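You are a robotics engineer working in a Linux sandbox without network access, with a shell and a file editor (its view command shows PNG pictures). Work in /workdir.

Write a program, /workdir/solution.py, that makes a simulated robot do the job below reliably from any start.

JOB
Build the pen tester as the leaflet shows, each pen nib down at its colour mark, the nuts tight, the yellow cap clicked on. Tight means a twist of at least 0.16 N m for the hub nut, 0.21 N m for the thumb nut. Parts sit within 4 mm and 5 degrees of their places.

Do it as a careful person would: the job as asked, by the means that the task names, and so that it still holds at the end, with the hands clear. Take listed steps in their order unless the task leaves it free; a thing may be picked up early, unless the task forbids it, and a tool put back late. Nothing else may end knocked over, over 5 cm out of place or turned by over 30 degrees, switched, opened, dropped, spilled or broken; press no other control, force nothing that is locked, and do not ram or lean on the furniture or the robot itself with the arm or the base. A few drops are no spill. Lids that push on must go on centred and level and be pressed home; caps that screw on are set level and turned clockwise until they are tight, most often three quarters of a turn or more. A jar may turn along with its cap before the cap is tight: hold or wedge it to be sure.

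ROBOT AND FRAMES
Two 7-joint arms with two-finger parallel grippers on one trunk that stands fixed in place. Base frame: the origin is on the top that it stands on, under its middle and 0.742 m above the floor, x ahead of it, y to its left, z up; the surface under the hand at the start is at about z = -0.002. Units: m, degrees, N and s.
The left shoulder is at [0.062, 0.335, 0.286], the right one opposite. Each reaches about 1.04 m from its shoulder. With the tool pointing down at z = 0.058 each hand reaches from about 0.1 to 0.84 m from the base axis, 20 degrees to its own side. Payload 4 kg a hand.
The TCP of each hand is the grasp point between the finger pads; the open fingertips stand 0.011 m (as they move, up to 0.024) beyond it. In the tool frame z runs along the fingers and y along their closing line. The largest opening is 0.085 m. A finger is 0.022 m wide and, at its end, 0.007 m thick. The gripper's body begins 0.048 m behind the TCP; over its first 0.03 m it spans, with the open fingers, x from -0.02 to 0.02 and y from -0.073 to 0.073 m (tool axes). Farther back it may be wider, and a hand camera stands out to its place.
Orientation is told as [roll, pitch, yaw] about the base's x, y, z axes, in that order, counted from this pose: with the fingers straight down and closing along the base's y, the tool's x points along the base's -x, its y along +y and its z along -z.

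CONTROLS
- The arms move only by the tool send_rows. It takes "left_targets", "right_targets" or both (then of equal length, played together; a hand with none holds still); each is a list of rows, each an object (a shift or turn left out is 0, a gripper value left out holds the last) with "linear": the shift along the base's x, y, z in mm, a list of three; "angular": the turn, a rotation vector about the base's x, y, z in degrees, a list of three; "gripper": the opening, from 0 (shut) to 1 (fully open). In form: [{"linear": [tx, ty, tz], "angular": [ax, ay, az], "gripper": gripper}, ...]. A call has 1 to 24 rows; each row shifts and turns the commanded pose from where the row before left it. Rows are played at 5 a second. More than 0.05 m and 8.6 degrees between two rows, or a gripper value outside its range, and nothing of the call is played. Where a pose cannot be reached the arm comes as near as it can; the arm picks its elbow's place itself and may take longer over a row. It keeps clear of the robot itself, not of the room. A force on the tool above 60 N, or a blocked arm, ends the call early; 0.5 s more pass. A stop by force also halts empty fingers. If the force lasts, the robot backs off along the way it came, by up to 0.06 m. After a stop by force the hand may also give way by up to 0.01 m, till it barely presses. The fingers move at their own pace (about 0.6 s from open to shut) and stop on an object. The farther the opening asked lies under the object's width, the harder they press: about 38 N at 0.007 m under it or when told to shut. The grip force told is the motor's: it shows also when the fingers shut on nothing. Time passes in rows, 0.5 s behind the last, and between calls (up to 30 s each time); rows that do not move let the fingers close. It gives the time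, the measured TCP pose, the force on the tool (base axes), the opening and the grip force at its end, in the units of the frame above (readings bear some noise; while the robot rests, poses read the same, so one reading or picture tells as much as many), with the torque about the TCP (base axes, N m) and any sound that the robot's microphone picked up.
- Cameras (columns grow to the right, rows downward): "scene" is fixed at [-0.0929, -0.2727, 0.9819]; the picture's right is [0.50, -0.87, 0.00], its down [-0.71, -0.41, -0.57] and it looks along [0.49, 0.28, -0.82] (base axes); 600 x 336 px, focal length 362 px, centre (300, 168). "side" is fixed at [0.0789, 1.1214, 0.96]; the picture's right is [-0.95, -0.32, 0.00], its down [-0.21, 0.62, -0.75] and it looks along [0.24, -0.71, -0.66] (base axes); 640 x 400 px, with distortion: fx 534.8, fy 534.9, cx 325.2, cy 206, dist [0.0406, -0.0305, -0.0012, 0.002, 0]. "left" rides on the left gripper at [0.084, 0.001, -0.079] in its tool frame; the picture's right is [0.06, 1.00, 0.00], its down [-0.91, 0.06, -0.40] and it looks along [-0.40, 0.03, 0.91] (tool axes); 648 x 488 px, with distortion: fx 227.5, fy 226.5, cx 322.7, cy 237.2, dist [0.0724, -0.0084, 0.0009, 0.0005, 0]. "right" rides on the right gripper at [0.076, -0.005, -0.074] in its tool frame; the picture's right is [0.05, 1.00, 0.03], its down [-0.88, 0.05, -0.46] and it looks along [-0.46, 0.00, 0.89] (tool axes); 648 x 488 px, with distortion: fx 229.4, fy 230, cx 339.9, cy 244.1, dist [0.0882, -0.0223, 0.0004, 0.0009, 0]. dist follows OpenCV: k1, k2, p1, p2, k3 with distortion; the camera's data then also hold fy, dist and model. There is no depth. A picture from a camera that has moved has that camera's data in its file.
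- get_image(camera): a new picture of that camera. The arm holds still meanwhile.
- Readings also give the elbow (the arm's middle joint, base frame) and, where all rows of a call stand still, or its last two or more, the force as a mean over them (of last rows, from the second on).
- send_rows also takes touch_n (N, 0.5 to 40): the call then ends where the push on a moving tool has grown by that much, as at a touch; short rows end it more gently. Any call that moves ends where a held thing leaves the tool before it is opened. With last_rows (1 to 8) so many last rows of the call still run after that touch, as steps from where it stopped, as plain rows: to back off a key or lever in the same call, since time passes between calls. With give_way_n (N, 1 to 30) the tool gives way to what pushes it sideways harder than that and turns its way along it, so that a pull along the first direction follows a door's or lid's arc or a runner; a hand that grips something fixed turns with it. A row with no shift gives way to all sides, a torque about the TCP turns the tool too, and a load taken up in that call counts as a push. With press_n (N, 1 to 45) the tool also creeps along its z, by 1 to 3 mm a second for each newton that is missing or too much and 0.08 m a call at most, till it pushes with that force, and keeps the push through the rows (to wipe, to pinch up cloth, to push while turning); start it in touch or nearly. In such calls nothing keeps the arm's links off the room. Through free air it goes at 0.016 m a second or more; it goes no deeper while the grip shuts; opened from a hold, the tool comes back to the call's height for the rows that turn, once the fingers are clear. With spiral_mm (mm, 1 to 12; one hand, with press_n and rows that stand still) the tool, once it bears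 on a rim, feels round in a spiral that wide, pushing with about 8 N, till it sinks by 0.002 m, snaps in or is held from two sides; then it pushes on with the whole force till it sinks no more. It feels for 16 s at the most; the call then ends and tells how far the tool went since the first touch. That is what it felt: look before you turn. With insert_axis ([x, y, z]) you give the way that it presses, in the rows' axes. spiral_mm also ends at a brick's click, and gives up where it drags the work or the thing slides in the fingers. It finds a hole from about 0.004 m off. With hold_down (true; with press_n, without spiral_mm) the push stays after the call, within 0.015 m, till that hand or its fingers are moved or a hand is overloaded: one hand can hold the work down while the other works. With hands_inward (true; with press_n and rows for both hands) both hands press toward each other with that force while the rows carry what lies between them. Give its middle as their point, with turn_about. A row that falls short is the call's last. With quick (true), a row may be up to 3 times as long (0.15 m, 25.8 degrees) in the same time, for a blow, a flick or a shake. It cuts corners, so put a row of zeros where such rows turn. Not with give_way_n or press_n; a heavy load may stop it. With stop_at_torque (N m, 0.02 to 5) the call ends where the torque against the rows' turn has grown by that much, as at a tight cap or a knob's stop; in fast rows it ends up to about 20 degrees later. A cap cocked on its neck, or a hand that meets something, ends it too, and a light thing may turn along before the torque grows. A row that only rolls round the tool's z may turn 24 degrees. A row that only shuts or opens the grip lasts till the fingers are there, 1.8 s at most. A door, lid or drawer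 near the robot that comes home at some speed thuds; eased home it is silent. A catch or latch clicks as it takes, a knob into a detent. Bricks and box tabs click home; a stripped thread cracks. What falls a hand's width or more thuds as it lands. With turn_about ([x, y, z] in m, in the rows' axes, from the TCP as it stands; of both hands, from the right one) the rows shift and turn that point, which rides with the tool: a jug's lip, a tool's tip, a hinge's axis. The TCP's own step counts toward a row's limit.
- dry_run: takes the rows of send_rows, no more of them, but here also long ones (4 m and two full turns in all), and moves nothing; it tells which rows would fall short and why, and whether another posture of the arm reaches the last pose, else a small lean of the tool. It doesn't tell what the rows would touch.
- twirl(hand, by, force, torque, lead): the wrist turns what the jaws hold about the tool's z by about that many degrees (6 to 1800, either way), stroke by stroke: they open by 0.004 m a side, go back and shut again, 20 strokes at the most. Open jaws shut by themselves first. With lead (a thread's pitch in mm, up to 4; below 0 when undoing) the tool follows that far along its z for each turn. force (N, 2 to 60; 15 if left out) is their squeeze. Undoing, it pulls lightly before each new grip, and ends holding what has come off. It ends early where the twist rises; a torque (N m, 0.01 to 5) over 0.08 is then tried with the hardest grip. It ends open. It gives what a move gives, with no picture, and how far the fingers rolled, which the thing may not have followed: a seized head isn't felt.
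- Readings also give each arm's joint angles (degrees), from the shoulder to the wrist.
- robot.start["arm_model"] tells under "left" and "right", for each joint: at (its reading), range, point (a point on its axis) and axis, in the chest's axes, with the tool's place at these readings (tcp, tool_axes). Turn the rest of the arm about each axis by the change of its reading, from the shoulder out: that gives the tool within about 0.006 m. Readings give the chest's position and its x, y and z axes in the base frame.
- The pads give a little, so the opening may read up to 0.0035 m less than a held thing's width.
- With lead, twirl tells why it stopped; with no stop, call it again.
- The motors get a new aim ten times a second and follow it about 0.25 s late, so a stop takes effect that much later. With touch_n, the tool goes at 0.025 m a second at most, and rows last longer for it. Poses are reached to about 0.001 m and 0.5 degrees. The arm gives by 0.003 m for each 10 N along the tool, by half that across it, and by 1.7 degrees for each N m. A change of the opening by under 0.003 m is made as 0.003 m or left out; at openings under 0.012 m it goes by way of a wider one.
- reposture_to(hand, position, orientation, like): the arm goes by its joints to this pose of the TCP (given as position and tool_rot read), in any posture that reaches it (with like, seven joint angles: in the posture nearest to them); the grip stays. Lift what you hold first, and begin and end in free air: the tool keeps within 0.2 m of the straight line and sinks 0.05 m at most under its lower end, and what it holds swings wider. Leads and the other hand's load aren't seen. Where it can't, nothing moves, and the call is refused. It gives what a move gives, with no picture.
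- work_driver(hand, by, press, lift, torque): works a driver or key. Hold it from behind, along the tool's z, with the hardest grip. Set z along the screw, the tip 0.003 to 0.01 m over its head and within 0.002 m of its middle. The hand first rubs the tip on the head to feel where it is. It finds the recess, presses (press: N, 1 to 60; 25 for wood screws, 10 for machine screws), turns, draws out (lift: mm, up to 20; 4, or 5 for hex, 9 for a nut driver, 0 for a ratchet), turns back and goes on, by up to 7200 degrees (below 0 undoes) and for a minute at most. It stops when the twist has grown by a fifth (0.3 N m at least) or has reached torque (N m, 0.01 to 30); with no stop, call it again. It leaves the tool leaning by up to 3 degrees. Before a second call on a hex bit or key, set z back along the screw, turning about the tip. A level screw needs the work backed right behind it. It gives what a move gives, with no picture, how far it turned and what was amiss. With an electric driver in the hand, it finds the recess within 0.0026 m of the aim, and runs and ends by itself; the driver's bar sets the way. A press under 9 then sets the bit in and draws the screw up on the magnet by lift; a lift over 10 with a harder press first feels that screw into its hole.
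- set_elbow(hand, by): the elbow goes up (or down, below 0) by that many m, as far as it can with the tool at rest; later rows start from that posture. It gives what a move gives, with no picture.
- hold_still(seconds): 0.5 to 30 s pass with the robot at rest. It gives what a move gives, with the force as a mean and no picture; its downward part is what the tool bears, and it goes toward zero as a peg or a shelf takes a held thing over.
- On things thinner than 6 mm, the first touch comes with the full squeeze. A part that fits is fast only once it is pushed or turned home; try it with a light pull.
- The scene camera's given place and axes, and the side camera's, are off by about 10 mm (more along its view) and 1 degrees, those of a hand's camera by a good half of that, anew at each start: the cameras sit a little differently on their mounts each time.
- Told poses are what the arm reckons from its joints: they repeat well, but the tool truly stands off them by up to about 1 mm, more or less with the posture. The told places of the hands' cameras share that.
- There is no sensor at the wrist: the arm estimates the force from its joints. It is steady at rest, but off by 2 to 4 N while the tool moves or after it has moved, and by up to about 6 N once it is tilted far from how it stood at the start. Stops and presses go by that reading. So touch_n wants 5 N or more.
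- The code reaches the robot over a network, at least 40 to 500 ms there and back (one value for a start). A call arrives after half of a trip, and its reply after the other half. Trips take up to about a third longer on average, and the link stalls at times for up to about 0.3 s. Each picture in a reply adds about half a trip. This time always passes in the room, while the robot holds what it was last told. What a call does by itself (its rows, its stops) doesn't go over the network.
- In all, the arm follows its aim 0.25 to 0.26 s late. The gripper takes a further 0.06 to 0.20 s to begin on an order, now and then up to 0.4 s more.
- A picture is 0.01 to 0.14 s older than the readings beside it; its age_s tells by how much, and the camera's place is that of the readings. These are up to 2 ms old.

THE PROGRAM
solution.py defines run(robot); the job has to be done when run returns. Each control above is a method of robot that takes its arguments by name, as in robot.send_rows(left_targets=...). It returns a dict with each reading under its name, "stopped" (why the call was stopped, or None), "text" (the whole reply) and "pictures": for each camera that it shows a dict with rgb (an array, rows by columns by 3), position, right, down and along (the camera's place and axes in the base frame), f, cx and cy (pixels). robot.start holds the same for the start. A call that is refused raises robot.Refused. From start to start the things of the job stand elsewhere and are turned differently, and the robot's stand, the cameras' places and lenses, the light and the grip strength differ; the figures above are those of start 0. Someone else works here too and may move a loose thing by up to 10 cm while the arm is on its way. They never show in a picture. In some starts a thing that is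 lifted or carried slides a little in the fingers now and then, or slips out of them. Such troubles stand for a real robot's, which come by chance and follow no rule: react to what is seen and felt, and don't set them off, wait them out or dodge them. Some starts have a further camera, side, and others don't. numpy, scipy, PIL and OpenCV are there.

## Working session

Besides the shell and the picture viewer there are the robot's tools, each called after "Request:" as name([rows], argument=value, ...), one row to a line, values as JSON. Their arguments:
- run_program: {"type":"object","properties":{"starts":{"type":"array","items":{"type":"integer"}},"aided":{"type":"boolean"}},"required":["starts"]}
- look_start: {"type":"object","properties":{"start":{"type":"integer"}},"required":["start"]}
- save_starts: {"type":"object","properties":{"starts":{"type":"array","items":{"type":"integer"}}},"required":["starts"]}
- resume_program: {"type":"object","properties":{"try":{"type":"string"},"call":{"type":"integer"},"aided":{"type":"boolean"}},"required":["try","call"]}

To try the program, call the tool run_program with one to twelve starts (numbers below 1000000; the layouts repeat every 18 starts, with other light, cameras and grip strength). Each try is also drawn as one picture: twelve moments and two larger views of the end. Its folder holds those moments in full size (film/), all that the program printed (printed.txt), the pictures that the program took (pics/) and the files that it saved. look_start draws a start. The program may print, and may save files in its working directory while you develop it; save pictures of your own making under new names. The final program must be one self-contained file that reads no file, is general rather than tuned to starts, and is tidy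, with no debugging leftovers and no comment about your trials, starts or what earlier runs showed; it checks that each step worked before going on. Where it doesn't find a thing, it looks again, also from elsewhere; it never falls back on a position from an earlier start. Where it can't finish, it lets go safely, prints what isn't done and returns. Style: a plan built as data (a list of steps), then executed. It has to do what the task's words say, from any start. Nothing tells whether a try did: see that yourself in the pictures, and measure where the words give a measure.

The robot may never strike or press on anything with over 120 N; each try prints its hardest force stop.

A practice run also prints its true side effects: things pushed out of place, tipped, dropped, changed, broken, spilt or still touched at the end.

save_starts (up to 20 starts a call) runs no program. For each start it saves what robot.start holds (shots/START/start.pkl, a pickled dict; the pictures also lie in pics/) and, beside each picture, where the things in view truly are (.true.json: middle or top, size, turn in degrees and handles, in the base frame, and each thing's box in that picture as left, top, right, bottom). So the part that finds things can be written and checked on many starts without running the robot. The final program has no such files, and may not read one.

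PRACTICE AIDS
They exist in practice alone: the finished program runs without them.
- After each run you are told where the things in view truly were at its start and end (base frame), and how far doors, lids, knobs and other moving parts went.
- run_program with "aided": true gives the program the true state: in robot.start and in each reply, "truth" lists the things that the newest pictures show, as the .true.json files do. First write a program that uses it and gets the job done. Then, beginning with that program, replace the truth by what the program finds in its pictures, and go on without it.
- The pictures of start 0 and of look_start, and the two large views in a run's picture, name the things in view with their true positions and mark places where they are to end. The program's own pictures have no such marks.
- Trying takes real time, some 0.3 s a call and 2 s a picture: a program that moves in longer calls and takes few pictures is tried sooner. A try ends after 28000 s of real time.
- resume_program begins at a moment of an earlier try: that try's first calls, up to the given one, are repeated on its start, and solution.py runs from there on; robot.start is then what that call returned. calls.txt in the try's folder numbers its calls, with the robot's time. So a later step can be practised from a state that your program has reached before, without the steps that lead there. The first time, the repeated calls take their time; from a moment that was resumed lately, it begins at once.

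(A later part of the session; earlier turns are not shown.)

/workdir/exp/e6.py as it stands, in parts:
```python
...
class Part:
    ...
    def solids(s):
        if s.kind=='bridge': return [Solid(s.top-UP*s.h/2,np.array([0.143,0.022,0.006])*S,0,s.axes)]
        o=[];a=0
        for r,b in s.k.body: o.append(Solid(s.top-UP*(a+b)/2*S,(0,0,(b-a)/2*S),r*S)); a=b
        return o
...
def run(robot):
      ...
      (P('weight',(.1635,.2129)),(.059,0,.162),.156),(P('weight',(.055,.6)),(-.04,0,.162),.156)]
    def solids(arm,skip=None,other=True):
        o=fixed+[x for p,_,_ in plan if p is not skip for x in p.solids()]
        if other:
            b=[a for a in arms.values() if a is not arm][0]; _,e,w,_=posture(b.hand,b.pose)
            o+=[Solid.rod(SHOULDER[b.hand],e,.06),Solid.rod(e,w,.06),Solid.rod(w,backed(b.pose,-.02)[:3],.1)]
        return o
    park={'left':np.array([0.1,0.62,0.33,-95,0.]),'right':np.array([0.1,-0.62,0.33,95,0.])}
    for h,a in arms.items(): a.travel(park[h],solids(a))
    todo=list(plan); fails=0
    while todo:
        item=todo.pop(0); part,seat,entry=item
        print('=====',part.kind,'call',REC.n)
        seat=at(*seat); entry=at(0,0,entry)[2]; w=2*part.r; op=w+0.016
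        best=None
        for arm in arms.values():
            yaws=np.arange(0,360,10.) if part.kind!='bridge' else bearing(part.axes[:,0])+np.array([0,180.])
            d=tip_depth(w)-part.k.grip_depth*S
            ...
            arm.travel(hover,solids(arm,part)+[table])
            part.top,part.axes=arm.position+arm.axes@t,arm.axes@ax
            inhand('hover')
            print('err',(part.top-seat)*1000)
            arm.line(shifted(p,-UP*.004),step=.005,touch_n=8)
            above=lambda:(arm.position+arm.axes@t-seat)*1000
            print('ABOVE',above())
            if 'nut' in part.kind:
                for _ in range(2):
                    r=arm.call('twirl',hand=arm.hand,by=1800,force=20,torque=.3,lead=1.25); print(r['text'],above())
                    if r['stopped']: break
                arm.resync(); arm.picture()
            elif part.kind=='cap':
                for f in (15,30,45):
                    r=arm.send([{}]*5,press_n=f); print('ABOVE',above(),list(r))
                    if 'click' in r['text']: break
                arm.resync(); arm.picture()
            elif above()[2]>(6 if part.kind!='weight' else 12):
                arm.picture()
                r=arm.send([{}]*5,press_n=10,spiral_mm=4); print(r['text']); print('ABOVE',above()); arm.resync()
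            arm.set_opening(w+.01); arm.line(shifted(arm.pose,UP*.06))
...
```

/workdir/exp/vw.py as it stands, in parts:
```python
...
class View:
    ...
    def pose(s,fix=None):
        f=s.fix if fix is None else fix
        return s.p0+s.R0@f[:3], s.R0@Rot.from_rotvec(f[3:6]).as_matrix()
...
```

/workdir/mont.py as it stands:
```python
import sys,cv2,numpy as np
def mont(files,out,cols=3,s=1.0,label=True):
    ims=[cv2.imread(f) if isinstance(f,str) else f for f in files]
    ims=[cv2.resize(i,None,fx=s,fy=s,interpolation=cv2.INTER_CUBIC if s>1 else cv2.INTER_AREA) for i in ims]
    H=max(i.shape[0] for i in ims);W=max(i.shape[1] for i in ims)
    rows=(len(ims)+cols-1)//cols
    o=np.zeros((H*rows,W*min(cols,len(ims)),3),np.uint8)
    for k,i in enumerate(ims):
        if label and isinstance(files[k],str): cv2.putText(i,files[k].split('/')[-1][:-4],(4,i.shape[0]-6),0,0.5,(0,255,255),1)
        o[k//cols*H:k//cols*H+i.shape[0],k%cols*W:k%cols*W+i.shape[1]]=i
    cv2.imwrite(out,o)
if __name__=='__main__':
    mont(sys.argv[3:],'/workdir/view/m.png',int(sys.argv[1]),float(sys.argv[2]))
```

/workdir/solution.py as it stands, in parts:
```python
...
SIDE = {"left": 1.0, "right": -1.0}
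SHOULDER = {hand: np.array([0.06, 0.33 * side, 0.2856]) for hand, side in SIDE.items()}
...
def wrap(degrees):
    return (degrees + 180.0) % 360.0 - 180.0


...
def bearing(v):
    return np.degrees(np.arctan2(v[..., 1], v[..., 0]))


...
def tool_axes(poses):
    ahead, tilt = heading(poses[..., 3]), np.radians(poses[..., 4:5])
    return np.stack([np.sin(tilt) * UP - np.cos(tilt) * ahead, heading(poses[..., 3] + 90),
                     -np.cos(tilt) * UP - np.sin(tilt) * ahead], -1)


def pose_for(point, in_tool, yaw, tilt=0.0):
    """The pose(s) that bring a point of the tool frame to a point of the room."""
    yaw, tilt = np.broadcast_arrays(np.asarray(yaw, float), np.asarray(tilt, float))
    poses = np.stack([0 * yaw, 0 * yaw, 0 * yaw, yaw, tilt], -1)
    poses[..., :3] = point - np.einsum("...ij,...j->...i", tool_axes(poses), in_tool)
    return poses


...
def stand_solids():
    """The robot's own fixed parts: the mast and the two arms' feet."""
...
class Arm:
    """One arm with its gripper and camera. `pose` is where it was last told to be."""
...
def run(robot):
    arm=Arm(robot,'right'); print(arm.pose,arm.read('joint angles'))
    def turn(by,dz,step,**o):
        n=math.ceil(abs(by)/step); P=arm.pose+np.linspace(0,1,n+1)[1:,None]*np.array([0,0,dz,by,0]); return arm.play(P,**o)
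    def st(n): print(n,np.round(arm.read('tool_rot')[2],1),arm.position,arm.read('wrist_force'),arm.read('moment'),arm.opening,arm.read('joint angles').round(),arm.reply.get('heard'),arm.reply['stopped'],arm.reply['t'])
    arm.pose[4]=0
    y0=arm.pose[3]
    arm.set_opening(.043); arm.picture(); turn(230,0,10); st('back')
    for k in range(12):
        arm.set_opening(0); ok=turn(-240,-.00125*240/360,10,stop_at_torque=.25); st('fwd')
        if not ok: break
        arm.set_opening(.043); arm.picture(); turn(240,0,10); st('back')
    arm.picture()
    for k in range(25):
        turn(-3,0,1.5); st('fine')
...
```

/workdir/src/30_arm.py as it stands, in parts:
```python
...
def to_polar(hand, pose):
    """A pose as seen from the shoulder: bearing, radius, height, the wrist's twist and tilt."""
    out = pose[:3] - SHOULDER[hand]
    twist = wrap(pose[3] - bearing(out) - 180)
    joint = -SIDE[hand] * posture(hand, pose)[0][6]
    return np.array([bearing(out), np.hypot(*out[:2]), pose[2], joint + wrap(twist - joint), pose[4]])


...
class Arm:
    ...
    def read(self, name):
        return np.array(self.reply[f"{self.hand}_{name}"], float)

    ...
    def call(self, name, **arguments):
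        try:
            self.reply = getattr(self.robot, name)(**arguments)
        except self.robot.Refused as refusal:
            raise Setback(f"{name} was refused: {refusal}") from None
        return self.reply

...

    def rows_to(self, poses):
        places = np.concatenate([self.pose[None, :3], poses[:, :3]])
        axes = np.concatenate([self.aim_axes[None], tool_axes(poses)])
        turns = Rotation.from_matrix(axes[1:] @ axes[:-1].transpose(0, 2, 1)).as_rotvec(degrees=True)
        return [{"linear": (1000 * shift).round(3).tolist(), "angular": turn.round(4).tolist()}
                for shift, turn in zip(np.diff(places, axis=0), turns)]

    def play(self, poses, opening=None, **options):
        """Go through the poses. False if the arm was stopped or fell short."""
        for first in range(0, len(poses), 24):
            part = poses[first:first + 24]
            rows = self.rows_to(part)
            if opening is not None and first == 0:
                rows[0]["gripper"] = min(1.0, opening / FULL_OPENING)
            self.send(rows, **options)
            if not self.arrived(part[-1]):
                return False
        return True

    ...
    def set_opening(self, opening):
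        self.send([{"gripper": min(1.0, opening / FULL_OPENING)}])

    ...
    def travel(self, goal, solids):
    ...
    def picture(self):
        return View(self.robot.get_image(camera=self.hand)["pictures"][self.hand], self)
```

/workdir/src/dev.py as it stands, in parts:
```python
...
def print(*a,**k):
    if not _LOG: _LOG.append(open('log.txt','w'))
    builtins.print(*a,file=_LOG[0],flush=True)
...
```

```bash
cd /workdir; python3 - <<'E'
p='src/30_arm.py'; s=open(p).read()
a=s.index("    def rows_to"); b=s.index("    def play")
s=s[:a]+'''    def rows_to(self, poses):
        """Rows in whole tenths of a millimetre, which is as finely as the robot takes them."""
        places = (1000 * np.concatenate([self.pose[None, :3], poses[:, :3]])).round(1)
        rows, aim = [], Rotation.from_matrix(self.aim_axes)
        for shift, axes in zip(np.diff(places, axis=0), tool_axes(poses)):
            turn = (Rotation.from_matrix(axes) * aim.inv()).as_rotvec(degrees=True).round(2)
            aim = Rotation.from_rotvec(turn, degrees=True) * aim
            rows.append({"linear": shift.round(1).tolist(), "angular": turn.tolist()})
        return rows

'''+s[b:]
open(p,'w').write(s)
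p='exp/e6.py'; s=open(p).read()
s=s.replace("    for h,a in arms.items(): a.travel(park[h],solids(a))\n","    for part,seat,_ in plan[:8]: part.top,part.axes=at(*seat),A\n").replace("todo=list(plan)","todo=plan[8:]")
a=s.index("                for _ in range(2):\n                    r=arm.call('twirl'"); b=s.index("            elif part.kind=='cap'")
s=s[:a]+'''                def turn(by,dz,step,**o):
                    n=math.ceil(abs(by)/step); P=arm.pose+np.linspace(0,1,n+1)[1:,None]*np.array([0,0,dz,by,0]); return arm.play(P,**o)
                arm.pose[4]=0; tw=to_polar(arm.hand,arm.pose)[3]
                arm.set_opening(w+.008); turn(120-tw,0,10)
                for k in range(10):
                    arm.set_opening(w-.003); ok=turn(-240,-.00125*240/360,10,stop_at_torque=.2)
                    if not ok: break
                    arm.set_opening(w+.008); turn(240,0,10)
                arm.set_opening(w+.008); turn(40,0,10); arm.set_opening(0)
                turn(-24,0,1,stop_at_torque=.35); turn(-24,0,1,stop_at_torque=.35); turn(-24,0,1,stop_at_torque=.5); turn(-24,0,1,stop_at_torque=.7); print('ABOVE',above())
                arm.picture()
'''+s[b:]
open('exp/e8.py','w').write(s)
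E
cat src/[0-9]*.py exp/e8.py src/dev.py > solution.py
```

```text
(no output)
```

Request:
resume_program(try="008_start3", call=142, aided=true)

```text
start 3: the program ran to its end; ended at 718 s after 151 calls; force stops 4, the hardest at 90 N; side effects: none; picture: runs/010_start3/film.png
truly, at the start (base frame, m): drive wheel middle [0.324, 0.025, 0.01], turned -153.0 degrees; thrust bearing middle [0.39, -0.021, 0.003], turned -128.0 degrees; test plate middle [0.229, 0.521, 0.009], turned 43.0 degrees; pillar middle [0.448, 0.015, 0.037], turned 69.0 degrees; pillar middle [0.288, 0.063, 0.037], turned 157.0 degrees; pen bridge middle [0.168, 0.008, 0.003], turned -94.0 degrees; guide bush middle [0.497, 0.674, 0.015], turned -78.0 degrees; test pen middle [0.458, 0.57, 0.076], turned -92.0 degrees; pen weight middle [0.163, 0.213, 0.009], turned 79.0 degrees; guide bush middle [0.306, 0.804, 0.015], turned -106.0 degrees; test pen middle [0.455, 0.511, 0.076], turned -92.0 degrees; pen weight middle [-0.002, 0.104, 0.009], turned 150.0 degrees; guide bush middle [0.306, -0.228, 0.015], turned 48.0 degrees; test pen middle [0.46, 0.629, 0.076], turned -92.0 degrees; pen weight middle [0.055, 0.6, 0.009], turned 101.0 degrees; shaft cap middle [0.476, 0.191, 0.005], turned 130.0 degrees
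truly, at the end (base frame, m): drive wheel middle [0.248, 0.166, 0.048], turned -136.0 degrees; test plate middle [0.327, 0.255, 0.06], turned -18.0 degrees; pillar middle [0.321, 0.122, 0.075], turned 87.0 degrees; pillar middle [0.333, 0.39, 0.075], turned -153.0 degrees; pen bridge middle [0.327, 0.256, 0.121], turned -93.0 degrees; guide bush middle [0.331, 0.34, 0.12], turned -157.0 degrees; test pen middle [0.331, 0.34, 0.128], turned -126.0 degrees; pen weight middle [0.163, 0.213, 0.009], turned 79.0 degrees; guide bush middle [0.206, 0.621, 0.011], turned -139.0 degrees; test pen middle [0.332, 0.302, 0.127], turned -129.0 degrees; pen weight middle [-0.002, 0.104, 0.009], turned 150.0 degrees; guide bush middle [0.324, 0.193, 0.12], turned 85.0 degrees; test pen middle [0.324, 0.193, 0.128], turned -156.0 degrees; pen weight middle [0.055, 0.6, 0.009], turned 101.0 degrees; shaft cap middle [0.248, 0.167, 0.071], turned 146.0 degrees; hub nut middle [0.327, 0.256, 0.082], turned -178.0 degrees
real 235 cpu 2
```

```bash
cd /workdir; d=$(ls -d runs/* | tail -1); echo $d; cat $d/log.txt | grep -E -v '^(left|right|chest|t:|err|plan|pre)' | grep -E "^[^ ]|\{|\['" | sed 's/ q\[[^]]*\]//; s/; the commanded.*//' | cut -c1-300
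```

```text
runs/010_start3
===== thumb nut call 0
gripped tool [ 0.3067  0.3324 -0.4519] [-1.7923 -0.8416 -0.0061] 0.32
width 0.0323 0.03228
hover tool [-1.6428  0.1119  0.8504] [-0.3062  2.9306  0.0074] 0.36
  #16 t468.9 l 7 [  0.   0. -33.]  {'touch_n': 8} -> [0.3211, 0.1211, 0.1618] [0.1, -0.3, 27.5] F[1.0, -0.9, 2.4] M0.02 w0.0323 g42.8 ["stopped in row 7 (left hand): the force on the tool changed by as much as was asked
ABOVE [ 0.2969 -0.121   6.0635]
  #20 t482.3 l 24 [ 0.   0.  -0.8]  {'stop_at_torque': 0.2} -> [0.3216, 0.121, 0.1616] [-0.1, 0.6, 139.8] F[2.1, -2.9, -0.1] M0.05 w0.032 g16.5 ['stopped in row 14 (left hand): the torque grew by the amount asked
  #24 t492.8 l 24 [0. 0. 0.]  {'stop_at_torque': 0.35} -> [0.3214, 0.1212, 0.1618] [-0.1, 0.6, 156.0] F[0.9, -0.2, -1.2] M0.09 w0.032 g42.8 
  #25 t498.4 l 24 [0. 0. 0.]  {'stop_at_torque': 0.35} -> [0.3214, 0.1211, 0.1618] [-0.1, 0.6, 131.8] F[2.4, -0.9, -0.8] M-0.09 w0.032 g43.0 
  #26 t504.8 l 24 [0. 0. 0.]  {'stop_at_torque': 0.5} -> [0.3213, 0.1211, 0.1617] [-0.1, 0.6, 107.9] F[1.5, -1.2, -0.5] M0.11 w0.032 g42.4 
  #27 t510.4 l 24 [0. 0. 0.]  {'stop_at_torque': 0.7} -> [0.3212, 0.1211, 0.1616] [-0.1, 0.6, 84.0] F[1.1, -0.9, 0.0] M0.11 w0.032 g43.1 
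ABOVE [-0.2338  0.093   5.8522]
placed [0.0425 0.0183 3.8697] [0.3851 0.1444 0.    ] 0.37203097343444824
===== bush call 31
gripped tool [-0.1188 -0.2109  0.0447] [ 0.2094  0.2989 -0.0012] 0.42
width 0.0317 0.03228
hover tool [ 0.1397 -0.1266  0.0474] [ 0.2328  0.511  -0.0014] 0.43
  #41 t531.7 l 9 [  0.    0.  -41.5]  {'touch_n': 8} -> [0.3251, 0.193, 0.1741] [0.0, -0.3, 37.4] F[1.1, -1.5, -0.9] M-0.14 w0.0317 g42.9 ["stopped in row 6 (left hand): the force on the tool changed by as much as was asked
ABOVE [ 0.3639  0.2617 19.4464]
  #43 t540.8 l 5 [0 0 0]  {'press_n': 10, 'spiral_mm': 4} -> [0.3247, 0.1941, 0.1516] [-1.1, -0.3, 37.8] F[2.2, -2.7, 0.8] M0.02 w0.0317 g42.2 ['the left tool went since the first touch: [-0.0005, 0.0018, 0.0005]', 'stopped in row 5 (left hand): it sank and bears again, or is held from two sides
the left tool went since the first touch: [-0.0005, 0.0018, 0.0005]
stopped in row 5 (left hand): it sank and bears again, or is held from two sides
ABOVE [ 0.11    1.1734 -3.0514]
placed [-0.2053  0.1894 -2.984 ] [0.1684 0.5612 0.0004] 0.4442337354024251
===== bush call 46
gripped tool [ 0.2202 -0.0671 -0.5991] [0.3257 0.0322 0.0009] 0.62
width 0.032 0.03228
  #56 t564.5 l 24 [  -1.7 -502.6  117.9]   -> [0.1852, 0.5724, 0.1921] [-0.1, 0.1, 140.0] F[1.0, 0.6, 0.4] M0.1 w0.0 g33.7 ['heard: thud', 'stopped in row 12 (left hand): the held thing left the tool
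SETBACK the arm was stopped on its way
[{'name': 'guide bush', 'centre': [0.206, 0.621, 0.011], 'size': [0.032, 0.032, 0.037], 'yaw': -139.0, 'tilt': 80, 'foot_top_z': [-0.014, 0.036]}]
===== bush call 60
gripped tool [ 0.2303  0.0659 -0.3866] [0.8037 0.7291 0.0056] 0.38
width 0.032 0.03228
hover tool [-2.3066 -0.918   1.0188] [ 0.8125  2.6198 -0.0079] 0.29
  #72 t593.8 l 9 [  0.    0.  -41.6]  {'touch_n': 8} -> [0.3315, 0.3395, 0.1513] [0.0, -0.1, -52.5] F[1.0, -0.7, 3.2] M0.05 w0.0314 g43.3 
ABOVE [ 0.5811 -0.1249 -2.7556]
placed [ 0.0768  0.0608 -2.0713] [0.7218 0.0146 0.0004] 0.32966117064158124
===== pen call 75
gripped tool [-1.0225  0.1166 -0.4289] [ 0.1779 -0.2457 -0.0015] 0.64
width 0.0168 0.0167856
hover tool [0.3727 0.0375 0.4971] [-0.0067 -0.141  -0.0001] 0.33
  #88 t627.1 l 22 [   0.     0.  -107.2]  {'touch_n': 8} -> [0.3245, 0.1919, 0.1955] [0.1, 0.0, 47.5] F[0.7, -0.8, 3.9] M0.08 w0.0168 g42.7 
ABOVE [ 0.4009 -0.2247 -2.8958]
placed [-0.2002  0.1015 -2.3616] [0.1769 0.0614 0.0001] 0.3852498531341553
===== pen call 91
gripped tool [-1.2516  0.6234 -0.7427] [ 0.0385 -0.1739 -0.0008] 0.39
width 0.0172 0.0167856
hover tool [-0.4427 -0.2267 -0.1841] [ 0.1882  0.0402 -0.0001] 0.21
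  #101 t650.5 l 22 [   0.     0.  -107.2]  {'touch_n': 8} -> [0.3295, 0.2988, 0.1983] [0.1, -0.1, 47.5] F[1.3, -1.7, 3.1] M-0.14 w0.0168 g42.8 ["stopped in row 22 (left hand): the force on the tool changed by as much as was asked
ABOVE [ 0.5129 -0.1763 -1.2862]
placed [ 0.0525 -0.0481 -0.6268] [0.0153 0.0003 0.    ] 0.20778143405914307
===== pen call 104
gripped tool [-0.8692  0.1993  0.0065] [ 0.7247 -0.256  -0.0001] 0.62
width 0.0168 0.0167856
hover tool [-0.7511 -0.4295 -0.4392] [-0.1208 -0.1054  0.0003] 0.43
  #114 t673.7 l 22 [   0.     0.  -107.2]  {'touch_n': 8} -> [0.3309, 0.3399, 0.195] [-0.2, -0.1, 77.6] F[0.9, -2.2, 3.8] M0.11 w0.0168 g42.5 
ABOVE [ 0.0809 -0.2304 -3.5909]
placed [-0.3154  0.0595 -0.1639] [-0.0209  0.0913 -0.0001] 0.6140836874643961
===== weight call 117
  #121 t687.1 r 24 [ 378.1  329.9 -137.8]   -> [0.1038, -0.6348, 0.3355] [0.1, 0.2, 93.6] F[1.0, 0.7, 1.5] M0.13 w0.0459 g0.1 ['stops so far: 1', 'stopped in row 6 (right hand): the arm was blocked (hand on something outside)
SETBACK the arm was stopped on its way
  #122 t689.2 r 7 [  0.   0. 100.] [85.0]  -> [0.1037, -0.6335, 0.4352] [0.2, -2.6, 93.9] F[1.4, 2.1, 1.1] M-0.07 w0.0848 g0.0 ['stops so far: 1']
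[{'name': 'pen weight', 'centre': [0.163, 0.213, 0.009], 'size': [0.03, 0.03, 0.026], 'yaw': 79.0, 'tilt': 0, 'foot_top_z': [-0.004, 0.022]}]
===== weight call 125
  #126 t691.8 r 1 [0 0 0] [46.1]  -> [0.1037, -0.6336, 0.435] [0.2, -2.6, 93.9] F[2.1, -0.4, -0.2] M0.02 w0.0459 g0.0 ['stops so far: 1']
  #127 t693.6 r 24 [ 375.5  328.2 -189.6]   -> [0.1045, -0.6272, 0.4446] [0.1, -3.5, 92.7] F[0.8, -0.8, 4.0] M0.01 w0.0459 g0.0 ['stops so far: 2', 'stopped in row 5 (right hand): the arm was blocked (hand on something outside)
SETBACK the arm was stopped on its way
  #128 t695.7 r 7 [  0.   0. 100.] [85.0]  -> [0.1044, -0.6266, 0.5074] [0.3, -6.8, 93.5] F[2.2, -0.6, -0.5] M0.05 w0.0848 g0.0 ['stops so far: 2']
[{'name': 'pen weight', 'centre': [0.163, 0.213, 0.009], 'size': [0.03, 0.03, 0.026], 'yaw': 79.0, 'tilt': 0, 'foot_top_z': [-0.004, 0.022]}]
===== weight call 131
  #132 t698.3 r 1 [0 0 0] [46.1]  -> [0.1043, -0.6265, 0.5073] [0.3, -6.9, 93.5] F[2.1, -1.4, -0.8] M-0.02 w0.0459 g0.0 ['stops so far: 2']
  #133 t700.2 r 24 [ 374.9  321.2 -227.6]   -> [0.1061, -0.6242, 0.5095] [0.1, -7.2, 92.5] F[0.2, -0.8, -0.2] M0.05 w0.0459 g0.1 ['stops so far: 3, the hardest at 78 N', 'stopped in row 5 (right hand): the force on the tool passed its limit at 78 N (the readings are from after the stop)
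SETBACK the arm was stopped on its way
  #134 t701.7 r 7 [  0.   0. 100.] [85.0]  -> [0.1061, -0.6242, 0.5097] [0.1, -7.2, 92.5] F[0.8, 0.7, -0.2] M-0.04 w0.0848 g0.1 ['stops so far: 3, the hardest at 78 N']
[{'name': 'pen weight', 'centre': [0.163, 0.213, 0.009], 'size': [0.03, 0.03, 0.026], 'yaw': 79.0, 'tilt': 0, 'foot_top_z': [-0.004, 0.022]}]
===== weight call 137
  #138 t704.3 r 1 [0 0 0] [46.1]  -> [0.1061, -0.6242, 0.5097] [0.1, -7.2, 92.5] F[0.7, 0.7, -0.1] M-0.05 w0.0459 g0.0 ['stops so far: 3, the hardest at 78 N']
  #139 t706.1 r 24 [ 373.1  320.1 -228.8]   -> [0.1078, -0.6247, 0.511] [0.4, -6.8, 91.3] F[0.4, -0.3, 0.3] M0.08 w0.0459 g0.0 ['stops so far: 4, the hardest at 90 N', 'stopped in row 5 (right hand): the force on the tool passed its limit at 90 N (the readings are from after the stop)
SETBACK the arm was stopped on its way
  #140 t707.1 r 7 [  0.   0. 100.] [85.0]  -> [0.108, -0.6247, 0.511] [0.4, -6.8, 91.4] F[1.7, -0.4, -1.0] M0.1 w0.0848 g0.1 ['stops so far: 4, the hardest at 90 N']
[{'name': 'pen weight', 'centre': [0.163, 0.213, 0.009], 'size': [0.03, 0.03, 0.026], 'yaw': 79.0, 'tilt': 0, 'foot_top_z': [-0.004, 0.022]}]
===== weight call 143
  #144 t709.7 r 1 [0 0 0] [46.1]  -> [0.108, -0.6247, 0.511] [0.4, -6.8, 91.4] F[1.7, -0.4, -0.9] M0.1 w0.0459 g0.0 ['stops so far: 4, the hardest at 90 N']
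  #145 t711.6 r 24 [ 371.1  321.8 -229.5]   -> [0.1091, -0.6252, 0.5128] [0.7, -6.4, 89.9] F[0.2, 0.4, 0.9] M0.05 w0.0459 g0.0 ['stops so far: 5, the hardest at 90 N', 'stopped in row 5 (right hand): the force on the tool passed its limit at 88 N (the readings are from after the stop)
SETBACK the arm was stopped on its way
  #146 t713.1 r 7 [  0.   0. 100.] [85.0]  -> [0.1093, -0.6251, 0.5129] [0.7, -6.4, 89.9] F[0.9, -1.3, -0.3] M0.18 w0.0848 g0.0 ['stops so far: 5, the hardest at 90 N']
[{'name': 'pen weight', 'centre': [0.163, 0.213, 0.009], 'size': [0.03, 0.03, 0.026], 'yaw': 79.0, 'tilt': 0, 'foot_top_z': [-0.004, 0.022]}]
===== weight call 149
  #150 t715.9 r 1 [0 0 0] [46.1]  -> [0.1093, -0.6251, 0.5129] [0.7, -6.4, 89.9] F[1.0, -1.3, -0.3] M0.18 w0.0459 g0.0 ['stops so far: 5, the hardest at 90 N']
  #151 t717.8 r 24 [ 369.8  323.  -230.5]   -> [0.1105, -0.627, 0.5141] [0.5, -6.3, 88.6] F[1.6, -0.1, -1.4] M0.11 w0.0459 g0.1 ['stops so far: 6, the hardest at 90 N', 'stopped in row 5 (right hand): the force on the tool passed its limit at 72 N (the readings are from after the stop)
SETBACK the arm was stopped on its way
```

```bash
cd /workdir; cat exp/e1.py | head -40; python3 - <<'E'
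import pickle
l=pickle.load(open('runs/005_start9/log.pkl','rb')); print(len(l),[type(x) for x in l[0]], l[0][0],l[0][1])
E
python3 - <<'E'
from lib import *
mont([f'shots/{i}/pics/000_scene.png' for i in range(18,36)],'view/m.png',4,0.8,False)
E
```

```text
def View(p,a): return p
def run(robot):
    A={h:Arm(robot,h) for h in SIDE}
    for h,a in A.items():
        P=to_polar(h,a.pose); s=np.sign(P[3])
        a.reposture(from_polar(h,[P[0],np.clip(P[1],0.3,0.42),0.36,s*150,0]))
        a.line(np.array([*a.pose[:4],0]))
        a.picture()
        for i in range(4):
            a.spin(-s*75); a.picture()
    a=A['left'];h='left'
    if abs(robot.start['left_position'][0]-0.3442)>1e-3: return
    A['right'].travel(from_polar('right',[-10,0.25,0.38,0,0]),[])
    for P in ([40,0.3,0.3,0,0],[-30,0.55,0.3,90,0],[60,0.5,0.25,-90,0],[-40,0.3,0.25,120,0],[-40,0.5,0.25,-120,0],[0,0.28,0.2,-120,25],[0,0.3,0.38,0,0],[50,0.3,0.38,0,0],[50,0.55,0.2,0,0],[-45,0.55,0.3,0,0],[-45,0.28,0.36,0,0],[40,0.28,0.36,0,0]):
        g=from_polar(h,P); a.travel(g,[])
        q,e,_,_=posture(h,g); print(q.round(),e-a.read('elbow'))
    a.call('set_elbow',hand=h,by=0.1); print(q.round(),e-a.read('elbow'))
    g=from_polar(h,[40,0.5,0.3,0,0]); a.travel(g,[]);q,e,_,_=posture(h,g); print(q.round(),e-a.read('elbow'))
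    a.call('set_elbow',hand=h,by=0.1); print(q.round(),e-a.read('elbow'))
    a.reposture(g)
23 [<class 'str'>, <class 'dict'>, <class 'dict'>] start {}
```

View /workdir/view/m.png

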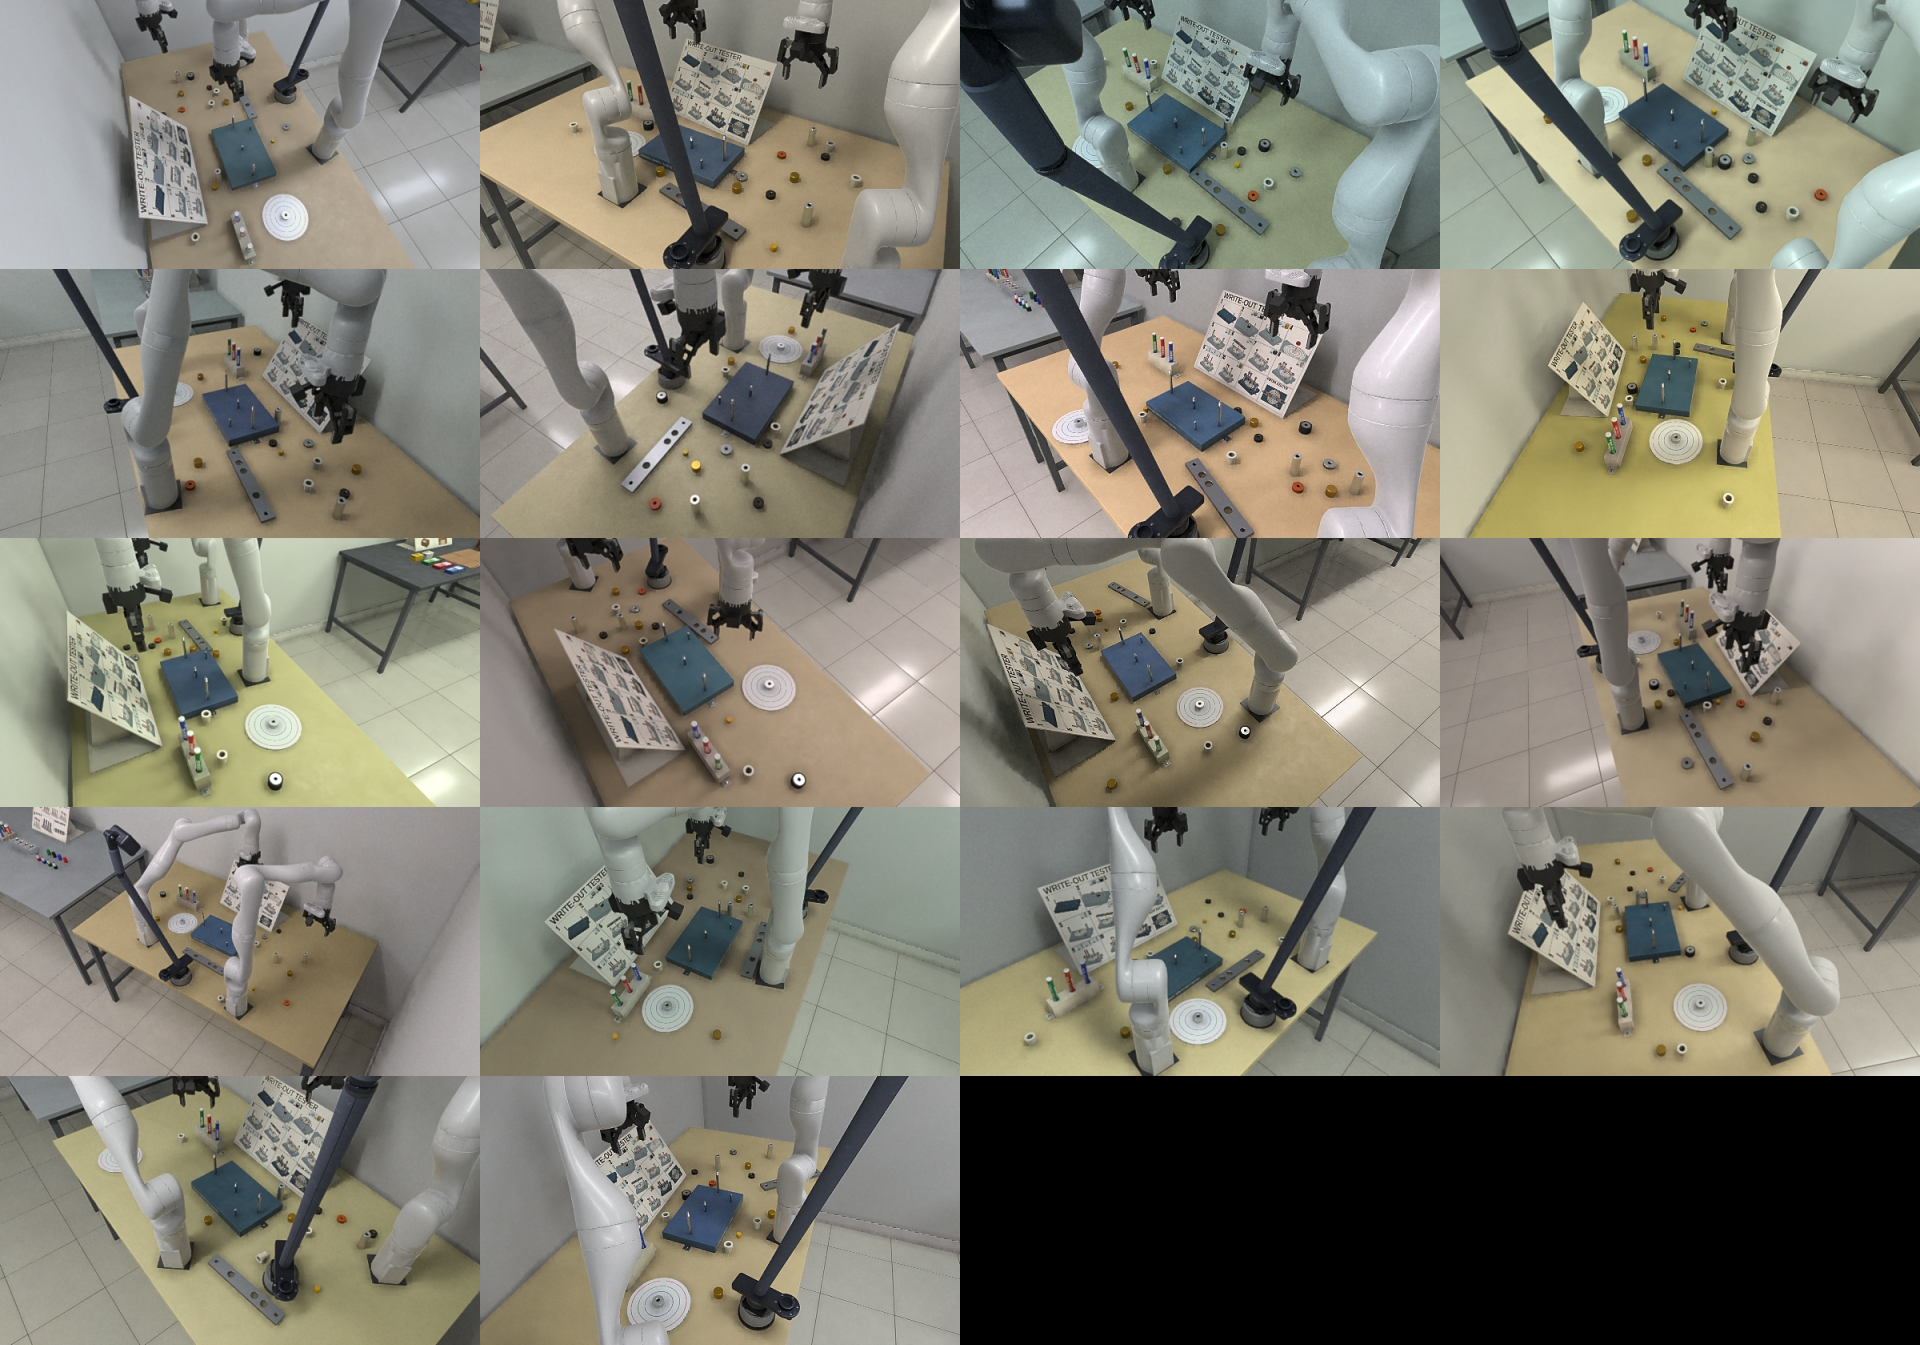

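```bash
cd /workdir; python3 - <<'E'
import pickle,glob,numpy as np
P=[pickle.load(open(f,'rb')) for f in glob.glob('shots/*/start.pkl')]
for h in ('left','right'):
    a=np.array([p[h+'_position']+p[h+'_tool_rot']+p[h+'_joint angles'] for p in P]); print(a.min(0).round(2).tolist(),a.max(0).round(2).tolist(),sep='\n'); print(np.sort(a[:,-1]))
E
cat > exp/e9.py <<'E'
def run(robot):
    arms=sorted((Arm(robot,h) for h in SIDE),key=lambda a:abs(a.pose[1]))
    def pose(a,twist,tilt):
        st=np.array([0.29,0.17*SIDE[a.hand],0.51])
        return pose_for(st,[0,0,-0.15],wrap(bearing(st-SHOULDER[a.hand])+180+twist),tilt)
    way={a:np.sign(to_polar(a.hand,a.pose)[3]) for a in arms}
    for a in arms: a.travel(pose(a,140*way[a],0),stand_solids())
    for a in arms:
        a.picture()
        for tw,tilt in zip(np.linspace(140,-140,7)[1:],(24,-12,24,-12,24,0)):
            a.travel(pose(a,tw*way[a],tilt),stand_solids()); a.picture()
E
cat src/[0-9]*.py exp/e9.py src/dev.py > solution.py
```

```text
[0.23, -0.09, 0.29, -0.2, -0.1, -0.3, -44.7, -36.7, -96.2, 36.1, -30.8, 76.2, -162.5]
[0.54, 0.64, 0.4, 0.1, 0.1, 0.1, 115.0, 45.2, 75.3, 98.5, 45.0, 106.8, 154.3]
[-162.5 -158.9 -155.8 -152.2 -150.1 -147.5 -145.6 -142.2 -141.9 -141.2
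 -140.6 -137.8 -115.6  128.9  133.3  134.2  135.5  135.9  135.9  136.3
  138.1  138.1  139.5  140.9  141.6  141.7  141.7  141.8  142.8  143.3
  143.8  144.4  146.3  150.4  150.5  151.5  152.2  154.3]
[0.21, -0.78, 0.27, -0.1, -0.2, -0.2, -63.4, -31.6, -80.3, 65.7, -24.2, 74.5, -150.0]
[0.47, 0.05, 0.4, 0.2, 0.1, 0.4, 114.5, 32.1, 81.9, 98.8, 31.8, 98.6, 151.6]
[-150.  -149.9 -149.4 -149.1 -146.7 -146.4 -145.6 -145.5 -144.2 -143.3
 -142.  -109.3  -92.8  130.8  131.5  131.5  132.5  132.7  133.1  133.8
  134.7  134.9  135.   135.1  136.   136.   138.8  140.   140.5  141.1
  141.5  142.3  142.8  143.6  144.2  147.2  149.6  151.6]
```

Request:
run_program(starts=[18,19,20,23,34], aided=true)

```text
start 18: the program ran to its end; ended at 53 s after 30 calls; force stops 0; side effects: none; picture: runs/011_start18/film.png
truly, at the start (base frame, m): drive wheel middle [0.336, -0.368, 0.011], turned -31.0 degrees; thrust bearing middle [0.119, 0.151, 0.004], turned -176.0 degrees; test plate middle [0.376, 0.463, 0.01], turned -101.0 degrees; pillar middle [0.505, 0.193, 0.034], turned -71.0 degrees; pillar middle [0.4, -0.375, 0.034], turned -108.0 degrees; pen bridge middle [0.183, -0.106, 0.004], turned 77.0 degrees; guide bush middle [0.341, -0.142, 0.014], turned -175.0 degrees; test pen middle [0.552, 0.435, 0.069], turned -104.0 degrees; pen weight middle [0.432, -0.29, 0.01], turned 49.0 degrees; guide bush middle [0.283, -0.193, 0.014], turned 103.0 degrees; test pen middle [0.539, 0.384, 0.069], turned -104.0 degrees; pen weight middle [0.272, -0.12, 0.01], turned 172.0 degrees; guide bush middle [0.691, 0.347, 0.014], turned 107.0 degrees; test pen middle [0.561, 0.487, 0.069], turned -104.0 degrees; pen weight middle [0.538, 0.219, 0.01], turned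 -175.0 degrees; shaft cap middle [0.216, 0.178, 0.006], turned -28.0 degrees
truly, at the end (base frame, m): drive wheel middle [0.336, -0.368, 0.011], turned -31.0 degrees; thrust bearing middle [0.119, 0.151, 0.004], turned -176.0 degrees; test plate middle [0.376, 0.463, 0.01], turned -101.0 degrees; pillar middle [0.505, 0.193, 0.034], turned -71.0 degrees; pillar middle [0.4, -0.375, 0.034], turned -108.0 degrees; pen bridge middle [0.183, -0.106, 0.004], turned 77.0 degrees; guide bush middle [0.341, -0.142, 0.014], turned -175.0 degrees; test pen middle [0.552, 0.435, 0.069], turned -104.0 degrees; pen weight middle [0.432, -0.29, 0.01], turned 49.0 degrees; guide bush middle [0.283, -0.193, 0.014], turned 103.0 degrees; test pen middle [0.539, 0.384, 0.069], turned -104.0 degrees; pen weight middle [0.272, -0.12, 0.01], turned 172.0 degrees; guide bush middle [0.691, 0.347, 0.014], turned 107.0 degrees; test pen middle [0.561, 0.487, 0.069], turned -104.0 degrees; pen weight middle [0.538, 0.219, 0.01], turned -175.0 degrees; shaft cap middle [0.216, 0.178, 0.006], turned -28.0 degrees
real 29 cpu 0

start 19: the program ran to its end; ended at 60 s after 30 calls; force stops 0; side effects: none; picture: runs/011_start19/film.png
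truly, at the start (base frame, m): drive wheel middle [0.363, 0.503, 0.01], turned -149.0 degrees; thrust bearing middle [0.307, 0.066, 0.003], turned -165.0 degrees; test plate middle [0.222, 0.506, 0.009], turned 26.0 degrees; pillar middle [0.238, -0.166, 0.034], turned -133.0 degrees; pillar middle [0.595, -0.049, 0.034], turned -169.0 degrees; pen bridge middle [0.125, 0.096, 0.003], turned -96.0 degrees; guide bush middle [0.194, 0.711, 0.014], turned 60.0 degrees; test pen middle [0.418, 0.582, 0.07], turned -88.0 degrees; pen weight middle [0.182, 0.289, 0.009], turned 97.0 degrees; guide bush middle [0.601, -0.116, 0.014], turned -75.0 degrees; test pen middle [0.419, 0.528, 0.07], turned -88.0 degrees; pen weight middle [0.249, 0.051, 0.009], turned -81.0 degrees; guide bush middle [0.466, -0.236, 0.014], turned 149.0 degrees; test pen middle [0.416, 0.636, 0.07], turned -88.0 degrees; pen weight middle [0.388, -0.073, 0.009], turned -83.0 degrees; shaft cap middle [0.119, -0.129, 0.005], turned 93.0 degrees
truly, at the end (base frame, m): drive wheel middle [0.363, 0.503, 0.01], turned -149.0 degrees; thrust bearing middle [0.307, 0.066, 0.003], turned -165.0 degrees; test plate middle [0.222, 0.506, 0.009], turned 26.0 degrees; pillar middle [0.238, -0.166, 0.034], turned -133.0 degrees; pillar middle [0.595, -0.049, 0.034], turned -169.0 degrees; pen bridge middle [0.125, 0.096, 0.003], turned -96.0 degrees; guide bush middle [0.194, 0.711, 0.014], turned 60.0 degrees; test pen middle [0.418, 0.582, 0.07], turned -88.0 degrees; pen weight middle [0.182, 0.289, 0.009], turned 97.0 degrees; guide bush middle [0.601, -0.116, 0.014], turned -75.0 degrees; test pen middle [0.419, 0.528, 0.07], turned -88.0 degrees; pen weight middle [0.249, 0.051, 0.009], turned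 -81.0 degrees; guide bush middle [0.466, -0.236, 0.014], turned 149.0 degrees; test pen middle [0.416, 0.636, 0.07], turned -88.0 degrees; pen weight middle [0.388, -0.073, 0.009], turned -83.0 degrees; shaft cap middle [0.119, -0.129, 0.005], turned 93.0 degrees
real 33 cpu 0

start 20: the program ran to its end; ended at 44 s after 28 calls; force stops 0; side effects: none; picture: runs/011_start20/film.png
truly, at the start (base frame, m): drive wheel middle [0.461, 0.003, 0.012], turned -7.0 degrees; thrust bearing middle [0.427, -0.138, 0.005], turned 96.0 degrees; test plate middle [0.111, 0.517, 0.011], turned -120.0 degrees; pillar middle [0.34, 0.105, 0.038], turned -3.0 degrees; pillar middle [0.44, 0.154, 0.038], turned -34.0 degrees; pen bridge middle [0.206, 0.004, 0.005], turned -98.0 degrees; guide bush middle [0.322, -0.083, 0.016], turned -111.0 degrees; test pen middle [0.468, 0.623, 0.078], turned -94.0 degrees; pen weight middle [0.178, 0.236, 0.011], turned 39.0 degrees; guide bush middle [0.572, 0.632, 0.016], turned -80.0 degrees; test pen middle [0.467, 0.563, 0.078], turned -94.0 degrees; pen weight middle [0.323, 0.554, 0.011], turned -17.0 degrees; guide bush middle [0.454, 0.842, 0.016], turned 123.0 degrees; test pen middle [0.473, 0.682, 0.078], turned -94.0 degrees; pen weight middle [0.103, -0.037, 0.011], turned 28.0 degrees; shaft cap middle [0.335, 0.044, 0.007], turned -107.0 degrees
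truly, at the end (base frame, m): drive wheel middle [0.461, 0.003, 0.012], turned -7.0 degrees; thrust bearing middle [0.427, -0.138, 0.005], turned 96.0 degrees; test plate middle [0.111, 0.517, 0.011], turned -120.0 degrees; pillar middle [0.34, 0.105, 0.038], turned -3.0 degrees; pillar middle [0.44, 0.154, 0.038], turned -34.0 degrees; pen bridge middle [0.206, 0.004, 0.005], turned -98.0 degrees; guide bush middle [0.322, -0.083, 0.016], turned -111.0 degrees; test pen middle [0.468, 0.623, 0.078], turned -94.0 degrees; pen weight middle [0.178, 0.236, 0.011], turned 39.0 degrees; guide bush middle [0.572, 0.632, 0.016], turned -80.0 degrees; test pen middle [0.467, 0.563, 0.078], turned -94.0 degrees; pen weight middle [0.323, 0.554, 0.011], turned -17.0 degrees; guide bush middle [0.454, 0.842, 0.016], turned 123.0 degrees; test pen middle [0.473, 0.682, 0.078], turned -94.0 degrees; pen weight middle [0.103, -0.037, 0.011], turned 28.0 degrees; shaft cap middle [0.335, 0.044, 0.007], turned -107.0 degrees
real 25 cpu 0

start 23: the program ran to its end; ended at 38 s after 29 calls; force stops 0; side effects: none; picture: runs/011_start23/film.png
truly, at the start (base frame, m): drive wheel middle [0.045, -0.098, 0.013], turned 20.0 degrees; thrust bearing middle [0.362, -0.127, 0.006], turned 1.0 degrees; test plate middle [0.244, 0.419, 0.012], turned -53.0 degrees; pillar middle [0.465, -0.176, 0.038], turned 146.0 degrees; pillar middle [0.412, -0.333, 0.038], turned -152.0 degrees; pen bridge middle [0.197, -0.263, 0.006], turned -85.0 degrees; test pen middle [0.393, 0.415, 0.076], turned -85.0 degrees; pen weight middle [0.222, 0.554, 0.012], turned 88.0 degrees; guide bush middle [0.448, 0.029, 0.017], turned 100.0 degrees; test pen middle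 [0.398, 0.358, 0.076], turned -85.0 degrees; pen weight middle [0.327, -0.235, 0.012], turned 117.0 degrees; guide bush middle [0.153, 0.146, 0.017], turned -125.0 degrees; test pen middle [0.388, 0.472, 0.076], turned -85.0 degrees; pen weight middle [0.128, 0.217, 0.012], turned -48.0 degrees; shaft cap middle [0.267, -0.217, 0.008], turned -99.0 degrees; hub nut middle [0.31, -0.392, 0.007], turned 133.0 degrees
truly, at the end (base frame, m): drive wheel middle [0.045, -0.098, 0.013], turned 20.0 degrees; thrust bearing middle [0.362, -0.127, 0.006], turned 1.0 degrees; test plate middle [0.244, 0.419, 0.012], turned -53.0 degrees; pillar middle [0.465, -0.176, 0.038], turned 146.0 degrees; pillar middle [0.412, -0.333, 0.038], turned -152.0 degrees; pen bridge middle [0.197, -0.263, 0.006], turned -85.0 degrees; test pen middle [0.393, 0.415, 0.076], turned -85.0 degrees; pen weight middle [0.222, 0.554, 0.012], turned 88.0 degrees; guide bush middle [0.448, 0.029, 0.017], turned 100.0 degrees; test pen middle [0.398, 0.358, 0.076], turned -85.0 degrees; pen weight middle [0.327, -0.235, 0.012], turned 117.0 degrees; guide bush middle [0.153, 0.146, 0.017], turned -125.0 degrees; test pen middle [0.388, 0.472, 0.076], turned -85.0 degrees; pen weight middle [0.128, 0.217, 0.012], turned -48.0 degrees; shaft cap middle [0.267, -0.217, 0.008], turned -99.0 degrees; hub nut middle [0.31, -0.392, 0.007], turned 133.0 degrees
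real 23 cpu 0

start 34: the program ran to its end; ended at 46 s after 29 calls; force stops 0; side effects: none; picture: runs/011_start34/film.png
truly, at the start (base frame, m): drive wheel middle [0.36, 0.43, 0.006], turned 51.0 degrees; thrust bearing middle [0.135, -0.048, -0.001], turned -10.0 degrees; test plate middle [0.504, 0.65, 0.005], turned 104.0 degrees; pillar middle [0.145, -0.266, 0.03], turned 141.0 degrees; pillar middle [0.334, 0.0, 0.03], turned 13.0 degrees; pen bridge middle [-0.034, 0.107, -0.001], turned 50.0 degrees; guide bush middle [0.073, 0.057, 0.006], turned -125.0 degrees; test pen middle [0.635, 0.296, 0.065], turned -137.0 degrees; pen weight middle [0.24, -0.041, 0.005], turned 163.0 degrees; guide bush middle [0.631, 0.419, 0.01], turned 108.0 degrees; test pen middle [0.595, 0.259, 0.065], turned -137.0 degrees; pen weight middle [0.702, 0.279, 0.005], turned 149.0 degrees; guide bush middle [0.176, -0.089, 0.01], turned -150.0 degrees; test pen middle [0.674, 0.333, 0.065], turned -137.0 degrees; pen weight middle [0.204, 0.248, 0.005], turned 55.0 degrees; shaft cap middle [-0.024, -0.109, 0.001], turned 75.0 degrees
truly, at the end (base frame, m): drive wheel middle [0.36, 0.43, 0.006], turned 51.0 degrees; thrust bearing middle [0.135, -0.048, -0.001], turned -10.0 degrees; test plate middle [0.504, 0.65, 0.005], turned 104.0 degrees; pillar middle [0.145, -0.266, 0.03], turned 141.0 degrees; pillar middle [0.334, 0.0, 0.03], turned 13.0 degrees; pen bridge middle [-0.034, 0.107, -0.001], turned 50.0 degrees; guide bush middle [0.073, 0.057, 0.006], turned -125.0 degrees; test pen middle [0.635, 0.296, 0.065], turned -137.0 degrees; pen weight middle [0.24, -0.041, 0.005], turned 163.0 degrees; guide bush middle [0.631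, 0.419, 0.01], turned 108.0 degrees; test pen middle [0.595, 0.259, 0.065], turned -137.0 degrees; pen weight middle [0.702, 0.279, 0.005], turned 149.0 degrees; guide bush middle [0.176, -0.089, 0.01], turned -150.0 degrees; test pen middle [0.674, 0.333, 0.065], turned -137.0 degrees; pen weight middle [0.204, 0.248, 0.005], turned 55.0 degrees; shaft cap middle [-0.024, -0.109, 0.001], turned 75.0 degrees
real 28 cpu 0
```

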